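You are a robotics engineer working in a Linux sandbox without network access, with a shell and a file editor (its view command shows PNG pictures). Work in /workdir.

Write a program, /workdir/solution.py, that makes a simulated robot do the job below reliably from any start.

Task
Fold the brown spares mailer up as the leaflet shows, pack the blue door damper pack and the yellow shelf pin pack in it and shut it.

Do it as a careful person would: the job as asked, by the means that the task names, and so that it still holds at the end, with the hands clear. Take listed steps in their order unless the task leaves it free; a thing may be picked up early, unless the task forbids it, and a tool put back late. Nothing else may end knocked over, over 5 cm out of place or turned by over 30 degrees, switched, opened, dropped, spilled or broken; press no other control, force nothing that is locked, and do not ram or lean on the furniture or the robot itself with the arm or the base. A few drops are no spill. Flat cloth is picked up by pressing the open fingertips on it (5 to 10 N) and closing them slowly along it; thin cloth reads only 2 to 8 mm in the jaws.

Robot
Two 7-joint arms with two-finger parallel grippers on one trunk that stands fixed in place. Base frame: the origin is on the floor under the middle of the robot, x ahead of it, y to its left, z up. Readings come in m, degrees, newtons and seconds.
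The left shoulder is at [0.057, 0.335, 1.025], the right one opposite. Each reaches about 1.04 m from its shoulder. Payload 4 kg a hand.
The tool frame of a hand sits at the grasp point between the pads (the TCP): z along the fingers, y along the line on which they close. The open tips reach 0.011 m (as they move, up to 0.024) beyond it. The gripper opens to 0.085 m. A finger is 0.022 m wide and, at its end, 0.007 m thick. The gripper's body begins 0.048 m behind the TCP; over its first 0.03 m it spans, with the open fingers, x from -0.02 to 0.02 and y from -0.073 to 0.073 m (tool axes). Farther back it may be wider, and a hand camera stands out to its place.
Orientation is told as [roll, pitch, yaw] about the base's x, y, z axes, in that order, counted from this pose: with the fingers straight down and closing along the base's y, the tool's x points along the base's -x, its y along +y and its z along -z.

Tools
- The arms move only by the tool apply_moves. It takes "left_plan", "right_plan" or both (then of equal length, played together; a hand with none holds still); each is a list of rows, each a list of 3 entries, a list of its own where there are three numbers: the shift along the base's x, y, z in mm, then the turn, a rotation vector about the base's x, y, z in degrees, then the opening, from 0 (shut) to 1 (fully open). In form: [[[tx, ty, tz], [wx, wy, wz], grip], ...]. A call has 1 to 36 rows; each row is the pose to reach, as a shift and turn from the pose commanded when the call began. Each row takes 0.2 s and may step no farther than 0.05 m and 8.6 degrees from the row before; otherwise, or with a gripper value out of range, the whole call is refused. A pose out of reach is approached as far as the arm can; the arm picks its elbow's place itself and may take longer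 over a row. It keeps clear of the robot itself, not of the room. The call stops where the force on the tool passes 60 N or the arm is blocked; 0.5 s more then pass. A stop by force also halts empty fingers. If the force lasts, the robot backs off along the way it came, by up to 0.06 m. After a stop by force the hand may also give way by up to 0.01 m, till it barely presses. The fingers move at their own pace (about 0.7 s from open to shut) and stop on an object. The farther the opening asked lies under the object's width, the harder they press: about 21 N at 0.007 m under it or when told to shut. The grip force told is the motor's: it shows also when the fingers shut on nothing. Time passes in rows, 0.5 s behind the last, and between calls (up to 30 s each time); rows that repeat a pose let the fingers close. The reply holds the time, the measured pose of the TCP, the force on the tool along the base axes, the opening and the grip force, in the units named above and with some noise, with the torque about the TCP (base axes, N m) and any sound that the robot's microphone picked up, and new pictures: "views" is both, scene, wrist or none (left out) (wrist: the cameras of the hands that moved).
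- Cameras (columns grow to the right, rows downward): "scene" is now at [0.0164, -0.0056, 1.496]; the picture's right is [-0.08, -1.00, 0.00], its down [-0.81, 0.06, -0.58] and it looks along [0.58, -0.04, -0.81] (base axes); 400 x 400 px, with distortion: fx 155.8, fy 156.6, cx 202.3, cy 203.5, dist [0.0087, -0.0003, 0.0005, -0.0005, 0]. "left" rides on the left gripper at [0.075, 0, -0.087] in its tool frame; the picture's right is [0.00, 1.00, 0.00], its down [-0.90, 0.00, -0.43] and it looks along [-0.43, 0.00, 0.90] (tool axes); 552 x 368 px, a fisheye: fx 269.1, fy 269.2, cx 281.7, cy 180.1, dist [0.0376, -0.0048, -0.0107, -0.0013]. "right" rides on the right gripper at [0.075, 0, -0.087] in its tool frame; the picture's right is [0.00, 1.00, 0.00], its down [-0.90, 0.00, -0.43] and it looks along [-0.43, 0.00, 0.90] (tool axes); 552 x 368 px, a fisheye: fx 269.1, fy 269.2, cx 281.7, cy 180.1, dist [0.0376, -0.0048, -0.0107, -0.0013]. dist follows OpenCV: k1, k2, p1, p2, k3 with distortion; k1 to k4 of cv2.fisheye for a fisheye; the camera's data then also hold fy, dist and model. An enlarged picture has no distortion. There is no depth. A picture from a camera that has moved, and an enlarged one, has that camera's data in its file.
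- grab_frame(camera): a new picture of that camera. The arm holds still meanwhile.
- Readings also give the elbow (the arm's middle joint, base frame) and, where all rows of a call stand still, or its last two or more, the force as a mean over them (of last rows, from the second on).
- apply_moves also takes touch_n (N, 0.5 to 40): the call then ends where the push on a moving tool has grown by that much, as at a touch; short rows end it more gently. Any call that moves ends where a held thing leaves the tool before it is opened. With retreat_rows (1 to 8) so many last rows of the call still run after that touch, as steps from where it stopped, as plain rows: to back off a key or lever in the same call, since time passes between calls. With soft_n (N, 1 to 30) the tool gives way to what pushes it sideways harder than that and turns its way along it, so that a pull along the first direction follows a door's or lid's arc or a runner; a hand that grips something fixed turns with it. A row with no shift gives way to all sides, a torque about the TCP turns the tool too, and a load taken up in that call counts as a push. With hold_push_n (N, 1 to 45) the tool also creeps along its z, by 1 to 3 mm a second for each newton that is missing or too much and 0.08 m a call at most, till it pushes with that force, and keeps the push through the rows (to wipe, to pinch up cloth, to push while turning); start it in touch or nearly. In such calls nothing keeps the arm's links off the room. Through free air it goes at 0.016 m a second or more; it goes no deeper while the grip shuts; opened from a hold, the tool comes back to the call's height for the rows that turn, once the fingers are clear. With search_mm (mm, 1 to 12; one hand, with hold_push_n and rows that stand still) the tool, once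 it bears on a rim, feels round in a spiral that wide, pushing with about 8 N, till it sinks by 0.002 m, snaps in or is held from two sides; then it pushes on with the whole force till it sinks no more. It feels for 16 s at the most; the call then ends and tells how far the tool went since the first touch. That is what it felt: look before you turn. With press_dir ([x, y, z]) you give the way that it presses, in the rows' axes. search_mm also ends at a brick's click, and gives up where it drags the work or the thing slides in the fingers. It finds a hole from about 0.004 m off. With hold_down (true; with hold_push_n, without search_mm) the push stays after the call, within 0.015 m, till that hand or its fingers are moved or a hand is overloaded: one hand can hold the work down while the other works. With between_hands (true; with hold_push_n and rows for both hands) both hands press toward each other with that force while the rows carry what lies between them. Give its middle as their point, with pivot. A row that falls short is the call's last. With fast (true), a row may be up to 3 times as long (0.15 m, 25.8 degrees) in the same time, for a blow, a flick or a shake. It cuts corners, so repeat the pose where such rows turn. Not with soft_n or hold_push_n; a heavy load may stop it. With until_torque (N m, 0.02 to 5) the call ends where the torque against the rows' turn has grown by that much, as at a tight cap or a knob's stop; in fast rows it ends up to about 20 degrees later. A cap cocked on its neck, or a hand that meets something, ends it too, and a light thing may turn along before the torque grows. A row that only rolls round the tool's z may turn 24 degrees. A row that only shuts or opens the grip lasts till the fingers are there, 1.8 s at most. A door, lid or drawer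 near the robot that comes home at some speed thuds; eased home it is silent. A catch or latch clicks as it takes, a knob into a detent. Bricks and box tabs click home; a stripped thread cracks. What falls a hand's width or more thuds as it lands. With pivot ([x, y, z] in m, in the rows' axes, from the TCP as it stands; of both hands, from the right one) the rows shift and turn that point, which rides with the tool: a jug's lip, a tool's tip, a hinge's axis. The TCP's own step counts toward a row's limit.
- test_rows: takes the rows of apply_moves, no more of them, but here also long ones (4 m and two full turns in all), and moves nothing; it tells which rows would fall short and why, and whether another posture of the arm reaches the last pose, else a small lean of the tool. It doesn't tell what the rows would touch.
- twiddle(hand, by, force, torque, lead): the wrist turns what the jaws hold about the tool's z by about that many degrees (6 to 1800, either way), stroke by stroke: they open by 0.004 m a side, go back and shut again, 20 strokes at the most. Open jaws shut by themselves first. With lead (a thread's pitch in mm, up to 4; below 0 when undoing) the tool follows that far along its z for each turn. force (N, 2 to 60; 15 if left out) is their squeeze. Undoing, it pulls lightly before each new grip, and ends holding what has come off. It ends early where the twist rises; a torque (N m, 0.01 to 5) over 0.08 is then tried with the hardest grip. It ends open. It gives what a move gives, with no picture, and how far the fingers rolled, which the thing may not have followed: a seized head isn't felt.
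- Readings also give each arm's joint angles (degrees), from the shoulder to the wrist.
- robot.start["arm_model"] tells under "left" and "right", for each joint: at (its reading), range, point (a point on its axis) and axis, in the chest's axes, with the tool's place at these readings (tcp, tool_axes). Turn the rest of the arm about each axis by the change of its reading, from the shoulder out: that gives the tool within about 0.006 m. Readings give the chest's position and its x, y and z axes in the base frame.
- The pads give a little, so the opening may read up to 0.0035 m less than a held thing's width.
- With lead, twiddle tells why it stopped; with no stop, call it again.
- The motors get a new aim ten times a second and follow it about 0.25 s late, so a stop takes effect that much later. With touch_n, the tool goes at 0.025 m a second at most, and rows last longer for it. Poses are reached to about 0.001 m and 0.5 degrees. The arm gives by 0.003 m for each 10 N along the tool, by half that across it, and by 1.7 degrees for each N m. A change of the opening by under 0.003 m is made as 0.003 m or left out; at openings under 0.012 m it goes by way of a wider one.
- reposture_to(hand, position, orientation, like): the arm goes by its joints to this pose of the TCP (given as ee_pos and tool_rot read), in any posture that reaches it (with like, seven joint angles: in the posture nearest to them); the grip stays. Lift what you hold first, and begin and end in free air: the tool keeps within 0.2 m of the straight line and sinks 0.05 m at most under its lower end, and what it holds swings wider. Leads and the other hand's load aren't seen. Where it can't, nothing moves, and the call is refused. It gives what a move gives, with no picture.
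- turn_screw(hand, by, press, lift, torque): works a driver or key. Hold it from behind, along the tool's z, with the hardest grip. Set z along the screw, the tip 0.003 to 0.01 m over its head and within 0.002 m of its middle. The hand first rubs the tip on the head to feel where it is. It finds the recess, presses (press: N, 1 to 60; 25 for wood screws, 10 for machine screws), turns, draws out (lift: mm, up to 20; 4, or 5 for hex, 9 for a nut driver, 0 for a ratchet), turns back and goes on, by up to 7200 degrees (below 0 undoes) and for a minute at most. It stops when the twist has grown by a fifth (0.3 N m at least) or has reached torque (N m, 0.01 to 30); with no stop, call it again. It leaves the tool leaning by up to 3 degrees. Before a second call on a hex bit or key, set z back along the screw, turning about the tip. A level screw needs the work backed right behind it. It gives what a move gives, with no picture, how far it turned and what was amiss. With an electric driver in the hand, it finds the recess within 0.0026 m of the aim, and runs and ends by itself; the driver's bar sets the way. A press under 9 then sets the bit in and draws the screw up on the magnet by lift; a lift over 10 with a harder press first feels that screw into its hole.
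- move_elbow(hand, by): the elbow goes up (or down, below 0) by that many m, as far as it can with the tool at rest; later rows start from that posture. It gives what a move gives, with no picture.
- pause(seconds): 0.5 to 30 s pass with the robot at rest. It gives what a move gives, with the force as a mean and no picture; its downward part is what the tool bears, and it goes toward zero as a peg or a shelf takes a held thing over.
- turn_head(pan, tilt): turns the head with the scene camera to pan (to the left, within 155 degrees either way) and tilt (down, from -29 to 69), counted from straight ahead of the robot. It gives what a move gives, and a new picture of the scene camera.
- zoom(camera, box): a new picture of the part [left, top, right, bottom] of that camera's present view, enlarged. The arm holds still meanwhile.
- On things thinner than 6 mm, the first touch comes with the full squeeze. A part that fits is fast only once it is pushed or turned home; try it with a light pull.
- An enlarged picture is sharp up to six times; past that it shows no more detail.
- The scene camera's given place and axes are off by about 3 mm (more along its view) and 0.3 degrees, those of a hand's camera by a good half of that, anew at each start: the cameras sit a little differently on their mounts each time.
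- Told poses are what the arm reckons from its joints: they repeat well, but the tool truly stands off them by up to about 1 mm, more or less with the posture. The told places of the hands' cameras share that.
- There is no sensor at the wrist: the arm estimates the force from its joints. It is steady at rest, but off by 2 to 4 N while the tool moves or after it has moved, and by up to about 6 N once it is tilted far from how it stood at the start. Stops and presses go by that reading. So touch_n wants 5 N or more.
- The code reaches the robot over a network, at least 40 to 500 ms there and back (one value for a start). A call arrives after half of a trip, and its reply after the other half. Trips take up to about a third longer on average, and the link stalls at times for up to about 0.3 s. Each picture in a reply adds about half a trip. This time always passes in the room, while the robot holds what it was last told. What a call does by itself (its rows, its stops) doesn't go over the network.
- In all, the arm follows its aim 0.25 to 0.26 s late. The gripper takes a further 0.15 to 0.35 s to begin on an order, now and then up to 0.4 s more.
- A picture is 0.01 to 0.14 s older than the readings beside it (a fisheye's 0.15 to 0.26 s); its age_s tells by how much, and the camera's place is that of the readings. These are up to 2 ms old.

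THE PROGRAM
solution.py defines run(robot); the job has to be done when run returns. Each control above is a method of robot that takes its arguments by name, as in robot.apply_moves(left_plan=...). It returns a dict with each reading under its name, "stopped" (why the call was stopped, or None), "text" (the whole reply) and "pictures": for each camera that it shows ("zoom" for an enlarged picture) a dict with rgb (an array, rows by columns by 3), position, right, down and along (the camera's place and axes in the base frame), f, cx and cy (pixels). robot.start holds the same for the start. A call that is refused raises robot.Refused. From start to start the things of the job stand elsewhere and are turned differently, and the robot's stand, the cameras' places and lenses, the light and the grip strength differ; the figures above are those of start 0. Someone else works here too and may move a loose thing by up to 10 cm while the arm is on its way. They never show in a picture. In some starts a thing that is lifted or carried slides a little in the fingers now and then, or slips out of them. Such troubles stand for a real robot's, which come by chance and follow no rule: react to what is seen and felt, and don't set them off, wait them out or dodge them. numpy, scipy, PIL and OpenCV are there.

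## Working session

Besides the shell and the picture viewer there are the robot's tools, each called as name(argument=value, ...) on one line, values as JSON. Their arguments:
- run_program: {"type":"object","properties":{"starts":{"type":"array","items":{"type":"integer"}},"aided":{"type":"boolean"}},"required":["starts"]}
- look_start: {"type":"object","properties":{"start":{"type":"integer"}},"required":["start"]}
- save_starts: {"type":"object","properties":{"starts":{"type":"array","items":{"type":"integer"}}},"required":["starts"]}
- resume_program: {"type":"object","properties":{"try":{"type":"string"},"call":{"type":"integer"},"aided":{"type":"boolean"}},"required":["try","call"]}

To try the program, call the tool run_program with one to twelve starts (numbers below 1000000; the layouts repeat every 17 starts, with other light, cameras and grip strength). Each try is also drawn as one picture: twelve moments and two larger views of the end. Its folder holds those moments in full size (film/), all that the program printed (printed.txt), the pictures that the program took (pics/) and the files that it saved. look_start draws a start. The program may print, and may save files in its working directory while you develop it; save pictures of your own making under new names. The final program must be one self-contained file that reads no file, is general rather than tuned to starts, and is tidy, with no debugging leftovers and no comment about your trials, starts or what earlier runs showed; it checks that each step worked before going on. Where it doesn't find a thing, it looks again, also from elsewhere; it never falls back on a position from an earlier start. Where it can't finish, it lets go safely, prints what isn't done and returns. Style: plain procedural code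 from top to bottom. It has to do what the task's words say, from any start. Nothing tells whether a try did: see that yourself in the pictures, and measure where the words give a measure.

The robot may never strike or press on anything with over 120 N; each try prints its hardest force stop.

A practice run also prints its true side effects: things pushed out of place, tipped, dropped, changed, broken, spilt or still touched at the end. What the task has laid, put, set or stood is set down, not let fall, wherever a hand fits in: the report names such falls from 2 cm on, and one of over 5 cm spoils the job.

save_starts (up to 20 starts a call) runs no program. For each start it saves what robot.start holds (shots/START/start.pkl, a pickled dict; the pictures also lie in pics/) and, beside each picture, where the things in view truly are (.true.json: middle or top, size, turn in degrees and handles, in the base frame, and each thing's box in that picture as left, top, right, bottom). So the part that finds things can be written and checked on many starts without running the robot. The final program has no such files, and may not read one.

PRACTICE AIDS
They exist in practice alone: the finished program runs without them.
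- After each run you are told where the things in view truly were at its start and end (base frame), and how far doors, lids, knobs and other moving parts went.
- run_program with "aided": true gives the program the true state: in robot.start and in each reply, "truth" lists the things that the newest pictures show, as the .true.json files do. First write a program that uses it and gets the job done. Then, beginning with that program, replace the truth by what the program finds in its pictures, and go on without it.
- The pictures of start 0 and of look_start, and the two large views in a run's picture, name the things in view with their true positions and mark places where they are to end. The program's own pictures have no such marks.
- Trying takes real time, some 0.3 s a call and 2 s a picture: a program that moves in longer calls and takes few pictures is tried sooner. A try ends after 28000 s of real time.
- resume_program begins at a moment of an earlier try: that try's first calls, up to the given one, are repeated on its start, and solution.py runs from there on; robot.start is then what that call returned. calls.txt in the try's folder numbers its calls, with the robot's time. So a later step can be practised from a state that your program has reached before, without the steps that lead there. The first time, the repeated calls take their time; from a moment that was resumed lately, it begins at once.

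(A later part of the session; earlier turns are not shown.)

View /workdir/pics/s.png

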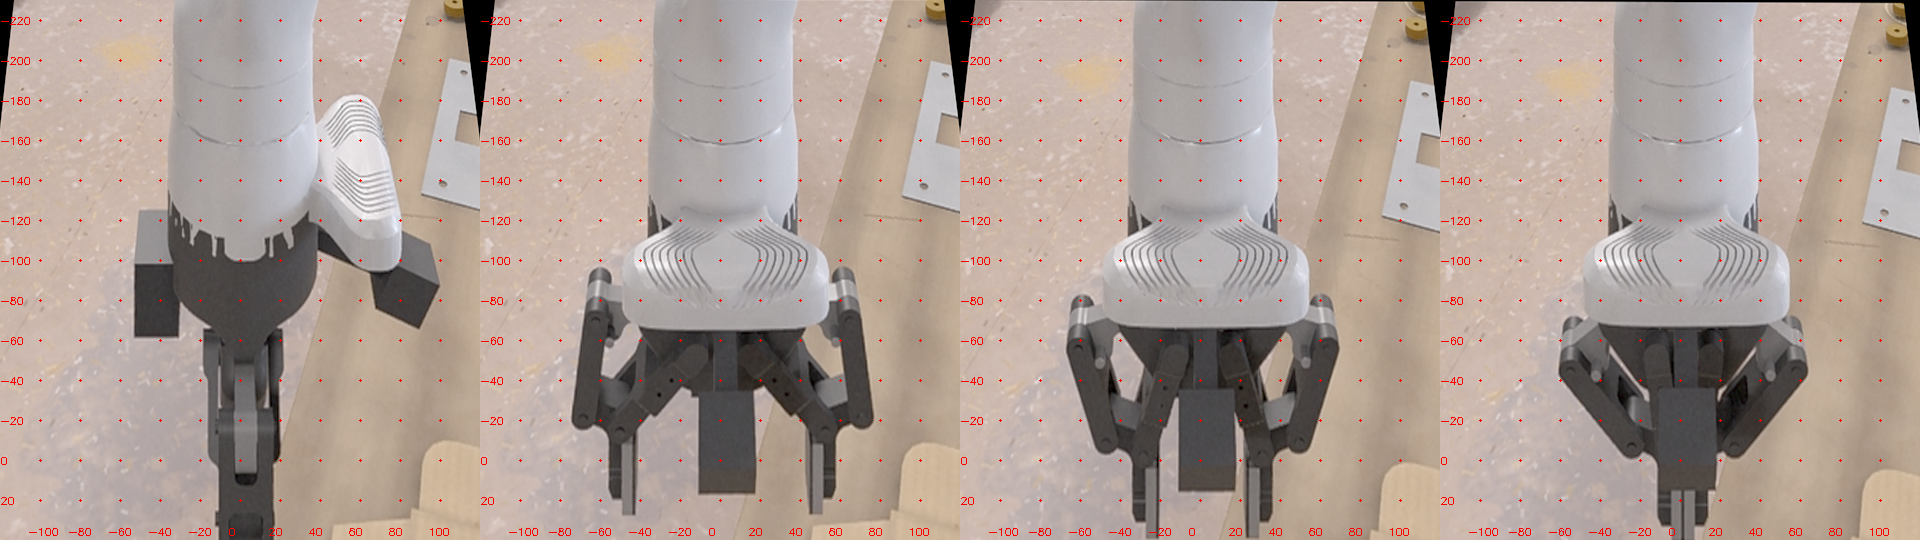

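```bash
cd /workdir; ls; cat xlib.py; cat e2.py; ls runs
```

```text
e1.py
e2.py
geo.py
pics
runs
sheet.py
shots
solution.py
start0
tl.py
xlib.py
import numpy as np, cv2, pickle, time
from scipy.spatial.transform import Rotation as Rot
np.set_printoptions(precision=1,suppress=True,linewidth=200)
R0=np.diag([-1.,1,-1])
S={}
def unit(v):
    v=np.array(v,float); return v/np.linalg.norm(v)
def rot(axis,deg): return Rot.from_rotvec(unit(axis)*np.radians(deg)).as_matrix()
def project(p,X):
    d=np.asarray(X,float)-p['position']; x=d@p['right']; y=d@p['down']; z=d@p['along']
    fy=p.get('fy',p['f'])
    if p.get('model')=='fisheye':
        r=np.hypot(x,y)+1e-12; t=np.arctan2(r,z); k=p['dist']
        td=t*(1+k[0]*t**2+k[1]*t**4+k[2]*t**6+k[3]*t**8); a=td*x/r; b=td*y/r
    else:
        z=np.maximum(z,1e-6); a=x/z; b=y/z
    return np.stack([p['cx']+p['f']*a,p['cy']+fy*b],-1)
def take(r):
    S['r']=r
    for c,p in r.get('pictures',{}).items(): S['pic_'+c]=p
    for t in r.get('truth',[]) or []:
        S['T'][t['name'].replace('brown spares mailer ','')]=t
    return r
def meas(h):
    r=S['r']; return np.array(r[h+'_ee_pos'])*1000, Rot.from_euler('xyz',r[h+'_tool_rot'],degrees=True).as_matrix()@R0
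def sync(h): S['cmd'][h]=meas(h)
def init(robot):
    S.clear(); S['robot']=robot; S['T']={}; take(robot.start); S['cmd']={}; S['g']={}
    for h in ('left','right'):
        sync(h); S['g'][h]=min(1,S['r'][h+'_gripper_width']/0.085)
def setbox(c=None,yaw=None):
    m=S['T'].get('brown spares mailer')
    if c is None: c=np.array(m['centre'][:2])*1000; yaw=m['yaw']
    S['c']=np.array([c[0],c[1],730.]); S['B']=rot([0,0,1],yaw)
def tipl(g):
    w=g*85.; s=np.clip((w/2+12.7-5.0)/57.15,0,1)
    return 24-57.15*(np.sqrt(1-(7.7/57.15)**2)-np.sqrt(1-s*s))*13/29.3
def frame(z,x):
    z=unit(z); x=np.array(x,float); x=unit(x-z*(x@z)); return np.array([x,np.cross(z,x),z]).T
def BP(tip,z,x,g,off=(0,0,0)):
    """pose from the tip's place, finger direction and camera side in the box frame"""
    R=S['B']@frame(z,x); return (S['c']+S['B']@np.array(tip,float)-R@(np.array(off,float)+[0,0,tipl(g)]),R,g)
def tipof(h):
    p,R=meas(h); return S['B'].T@(p+R[:,2]*tipl(S['g'][h])-S['c'])
def force(h): return S['B'].T@np.array(S['r'][h+'_contact_force'])
def go(left=None,right=None,step=40.,turn=8.,settle=0,**kw):
    W={h:w for h,w in (('left',left),('right',right)) if w is not None}
    n=max(len(w) for w in W.values())
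    cur={h:S['cmd'][h]+(S['g'][h],) for h in W}; rows={h:[] for h in W}
    for i in range(n):
        nx={h:W[h][min(i,len(W[h])-1)] for h in W}
        rv={h:Rot.from_matrix(nx[h][1]@cur[h][1].T).as_rotvec() for h in W}
        k=max(1,int(np.ceil(max(max(np.linalg.norm(nx[h][0]-cur[h][0])/step,np.degrees(np.linalg.norm(rv[h]))/turn) for h in W)-1e-6)))
        for h in W:
            for j in range(1,k+1):
                rows[h].append((cur[h][0]+(nx[h][0]-cur[h][0])*j/k,Rot.from_rotvec(rv[h]*j/k).as_matrix()@cur[h][1],nx[h][2]))
        cur=nx
    for h in W: rows[h]+=[rows[h][-1]]*settle
    N=len(rows[h])
    for a in range(0,N,36):
        plans={}
        for h in W:
            p0,Q=S['cmd'][h]
            plans[h+'_plan']=[[(p-p0).tolist(),Rot.from_matrix(R@Q.T).as_rotvec(degrees=True).tolist(),float(g)] for p,R,g in rows[h][a:a+36]]
        r=take(S['robot'].apply_moves(**plans,**kw))
        for h in W:
            p,R,g=rows[h][a:a+36][-1]; S['cmd'][h]=(p,R); S['g'][h]=g
        extra=r['text'].split('clock')[0].strip()+' '+' '.join(l for l in r['text'].split('\n') if not l.startswith(('left_','right_','chest','head','clock','left joints','right joints')))
        if r['stopped'] or 'hold_push_n' in kw:
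            for h in W: sync(h)
        if S.get('v',1) and (r['stopped'] or extra.strip()): print('   >',r['stopped'] and 'STOP',extra.strip()[:S.get('vl',90)])
        if r['stopped']: return r
    return r
def repost(h,pose,like=None):
    kw={} if like is None else {'like':like}
    r=take(S['robot'].reposture_to(hand=h,position=list(pose[0]/1000),orientation=list(Rot.from_matrix(pose[1]@R0.T).as_euler('xyz',degrees=True)),**kw)); S['cmd'][h]=pose[:2]
    return r
def snap(at=(0,0,30),size=200,cam='scene'):
    p=S['pic_'+cam]; X=(S['c']+S['B']@np.array(at,float))/1000
    u,v=project(p,X); w=p['f']*size/1000/np.linalg.norm(X-p['position'])
    r=S['robot'].zoom(camera=cam,box=[float(u-w),float(v-w),float(u+w),float(v+w)])
    for t in r.get('truth',[]) or []: S['T'][t['name'].replace('brown spares mailer ','')]=t
    S['seen']=[t['name'].replace('brown spares mailer ','') for t in r.get('truth',[]) or []]
    return r['pictures']['zoom']
def short(n): return ''.join(w[0] for w in n.split()).upper() if n!='lid' else 'lid'
def angles():
    T={t['name'].replace('brown spares mailer ','') :t for t in S['r'].get('truth',[]) or []}
    return ' '.join(f"{short(n)}={t['now']:.0f}" for n,t in sorted(T.items()) if 'now' in t and abs(t['now'])>0.6)
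def rep(tag,*hs):
    m=S['T'].get('brown spares mailer',{})
    print(tag,f"t={S['r']['clock']:.0f}",*[f"{h[0]}:{tipof(h)} F{force(h)}" for h in hs],angles(),m.get('centre'),m.get('yaw'),m.get('tilt'))
def run(robot):
    init(robot); S['vl']=400
    t0=time.time(); setbox()
    D=[0,0,-1]
    def W(p,yaw,g,z=D): 
        R=frame(z,rot([0,0,1],yaw)@[-1,0,0]); return (np.array(p,float)-R[:,2]*tipl(g),R,g)
    out=[]
    # hand outline, seen by the head
    for x,g in (([1,0,1],1),([0,-1,0],1),([0,-1,0],0.5),([0,-1,0],0)):
        R=frame([0,1,0] if x[1]==0 else [0.7,0,0.7*-1],x)
        if x[1]==0: R=frame([0,1,0],[0.6,0,0.8])
        break
    v=unit([0.55,-0.2,-0.45]); 
    for yaw,g in ((-110,1),(-20,1),(-20,.5),(-20,0)):
        go(right=[W([520,-200,950],yaw,g)],settle=3)
        if not out: take(robot.turn_head(pan=-20,tilt=40))
        p=S['pic_scene']; P,R=meas('right'); X=(P-R[:,2]*80)/1000; u,v=project(p,X); w=p['f']*0.13/np.linalg.norm(X-p['position'])
        out.append((robot.zoom(camera='scene',box=[u-w,v-w,u+w,v+w])['pictures']['zoom'],P,R,g))
        print(S['r']['right_joint angles'],S['r']['right_gripper_width'])
    pickle.dump(out,open('hand.pkl','wb'))
    c=S['c']
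    go(right=[W(c+[0,0,100],-90,1),W(c+[0,0,8],-90,1)]); go(right=[W(c+[0,0,-2],-90,1)],step=4); rep('press','right')
    c2=c+[-50,-60,0]
    go(right=[W(c2+[0,0,-2],-90,1)],step=15); rep('drag','right')
    go(right=[W(c2+[0,0,-2],-150,1)],turn=5); rep('twist-60','right'); print(S['r']['right_ft_torque'])
    go(right=[W(c2+[0,0,-2],-90,1)],turn=8); rep('twist+60','right'); print(S['r']['right_ft_torque'])
    go(right=[W(c2+[0,0,100],-90,1)]); rep('up','right')
    print(time.time()-t0)
002_start0
003_start0
004_start0
005_start16
006_start16
007_start16
008_start16
009_start16
010_start16
011_start16
012_start16
013_start6
```

View /workdir/start0/pics/000_scene.png

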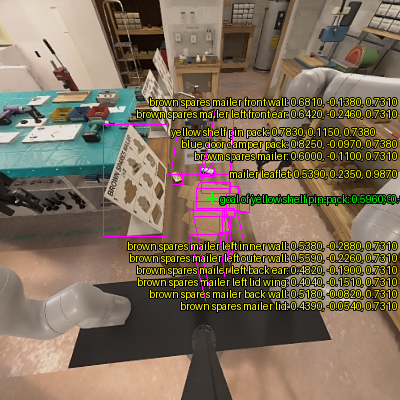

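View /workdir/pics/ortho_raw.png

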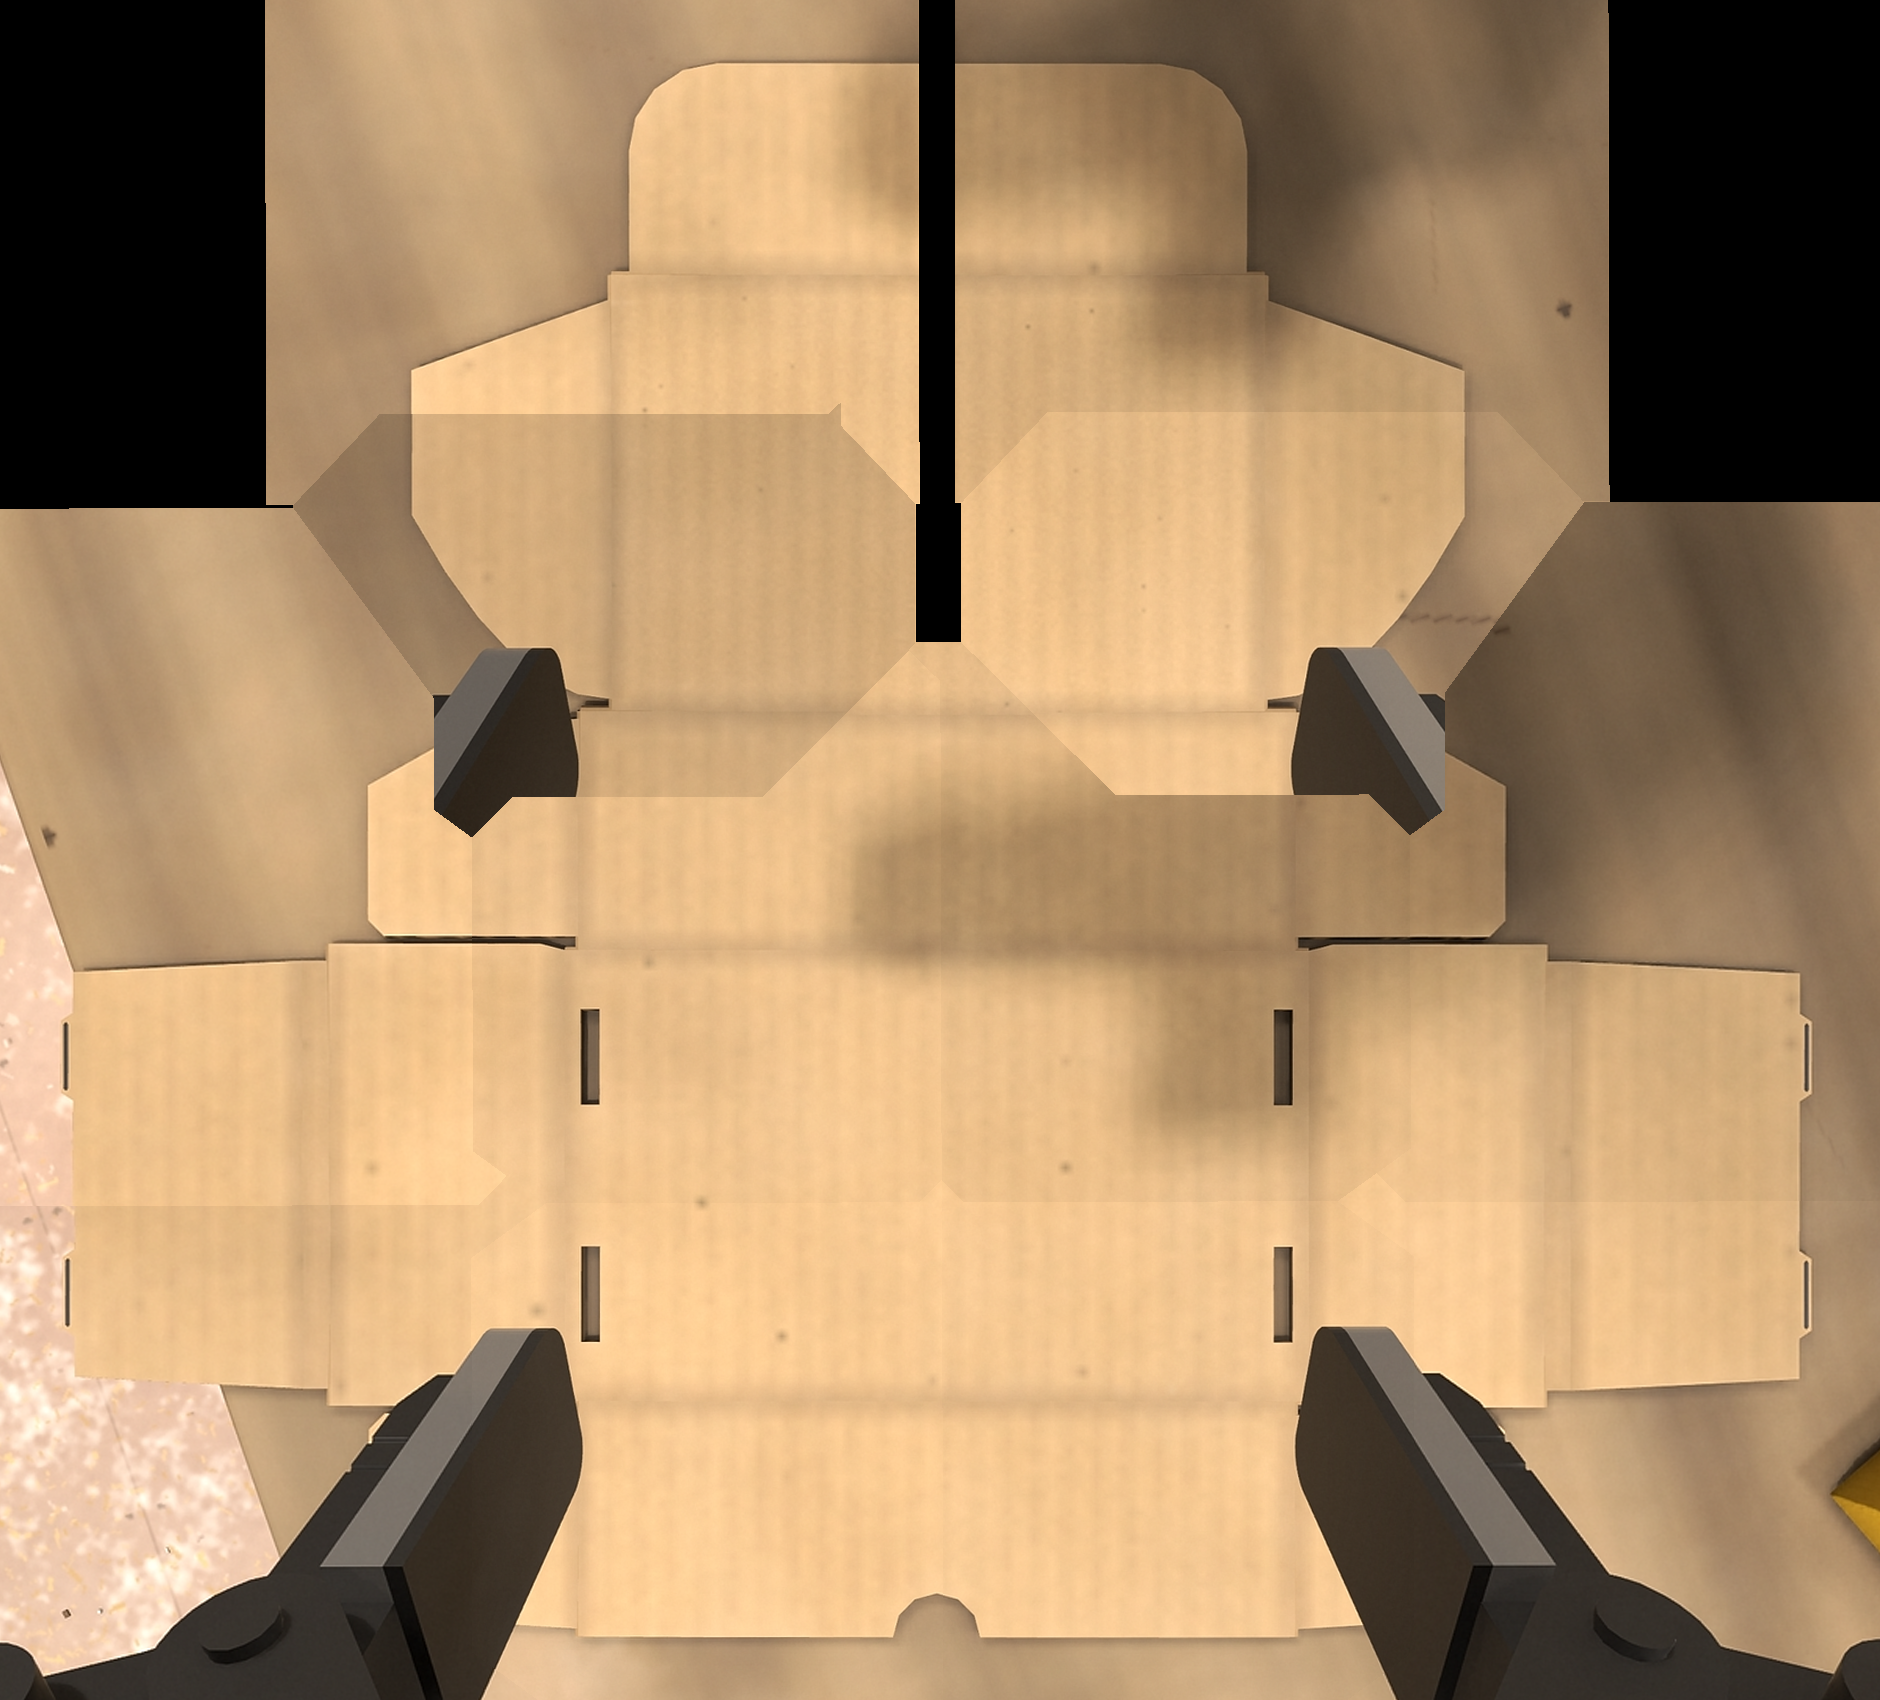

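```bash
cd /workdir; ls pics runs/012_start16 runs/012_start16/pics runs/002_start0/pics; cat e1.py; cat sheet.py; python3 -c "
import json,glob
f=sorted(glob.glob('shots/16/pics/*.true.json'));print(f)
for t in json.load(open(f[-1])): print(t)
"
```

```text
pics:
all_scene.png
leaf.png
ortho.png
ortho_raw.png
s.png

runs/002_start0/pics:
000_left.json
000_left.png
000_right.json
000_right.png
000_scene.json
000_scene.png
001_scene.json
001_scene.png
002_zoom.json
002_zoom.png
004_right.json
004_right.png

runs/012_start16:
calls.txt
film
film.png
pics
printed.txt
solution.py

runs/012_start16/pics:
045_scene.json
045_scene.png
056_zoom.json
056_zoom.png
059_zoom.json
059_zoom.png
066_zoom.json
066_zoom.png
069_zoom.json
069_zoom.png
071_zoom.json
071_zoom.png
def run(robot):
    init(robot); setbox()
    t0=time.time()
    print([tipl(g) for g in (0,.25,.5,.75,1)])
    zl=[0,-np.sin(np.radians(20)),-np.cos(np.radians(20))]
    repost('left',BP([0,40,150],zl,[0,1,0],1)); print(S['r']['left_joint angles'])
    repost('right',BP([0,-140,150],[0,0,-1],[0,-1,0],1)); print(S['r']['right_joint angles'])
    go(left=[BP([0,40,20],zl,[0,1,0],1)],right=[BP([0,-140,20],[0,0,-1],[0,-1,0],1)],settle=2); rep('above','left','right')
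    go(left=[BP([0,40,-10],zl,[0,1,0],1)],step=2,touch_n=8); rep('ltouch','left')
    go(right=[BP([0,-140,-10],[0,0,-1],[0,-1,0],1)],step=2,touch_n=5); rep('rtouch','right')
    print(S['r']['text'])
    z=tipof('right')[2]
    for dz in (1,2,3):
        go(right=[BP([0,-140,z+dz],[0,0,-1],[0,-1,0],1)],settle=2); rep('up','right')
    snap((0,-50,30))
    take(robot.grab_frame(camera='right'))
    print(time.time()-t0)
import sys,glob,os
from PIL import Image, ImageDraw
def main():
    run=sys.argv[1]
    d=sorted(glob.glob('/workdir/runs/*'))[-1] if run=='last' else glob.glob(f'/workdir/runs/{run}*')[0]
    pat=sys.argv[2] if len(sys.argv)>2 else '*'
    sz=int(sys.argv[3]) if len(sys.argv)>3 else 400
    cols=int(sys.argv[4]) if len(sys.argv)>4 else 4
    fs=[f for f in sorted(glob.glob(d+f'/pics/{pat}.png')) if not os.path.basename(f).startswith('000')]
    if len(sys.argv)>5: fs=eval('fs['+sys.argv[5]+']') if ':' in sys.argv[5] else [fs[int(i)] for i in sys.argv[5].split(',')]
    rows=(len(fs)+cols-1)//cols
    W=Image.new('RGB',(sz*min(cols,len(fs)),sz*rows))
    for i,f in enumerate(fs):
        im=Image.open(f); k=sz/max(im.size); im=im.resize((int(im.size[0]*k),int(im.size[1]*k)),Image.LANCZOS)
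        ImageDraw.Draw(im).text((3,3),os.path.basename(f)[:-4],fill=(255,255,0))
        W.paste(im,((i%cols)*sz,(i//cols)*sz))
    W.save('/workdir/pics/s.png'); print(d,len(fs))
main()
['shots/16/pics/000_left.true.json', 'shots/16/pics/000_right.true.json', 'shots/16/pics/000_scene.true.json']
time_s
things
```

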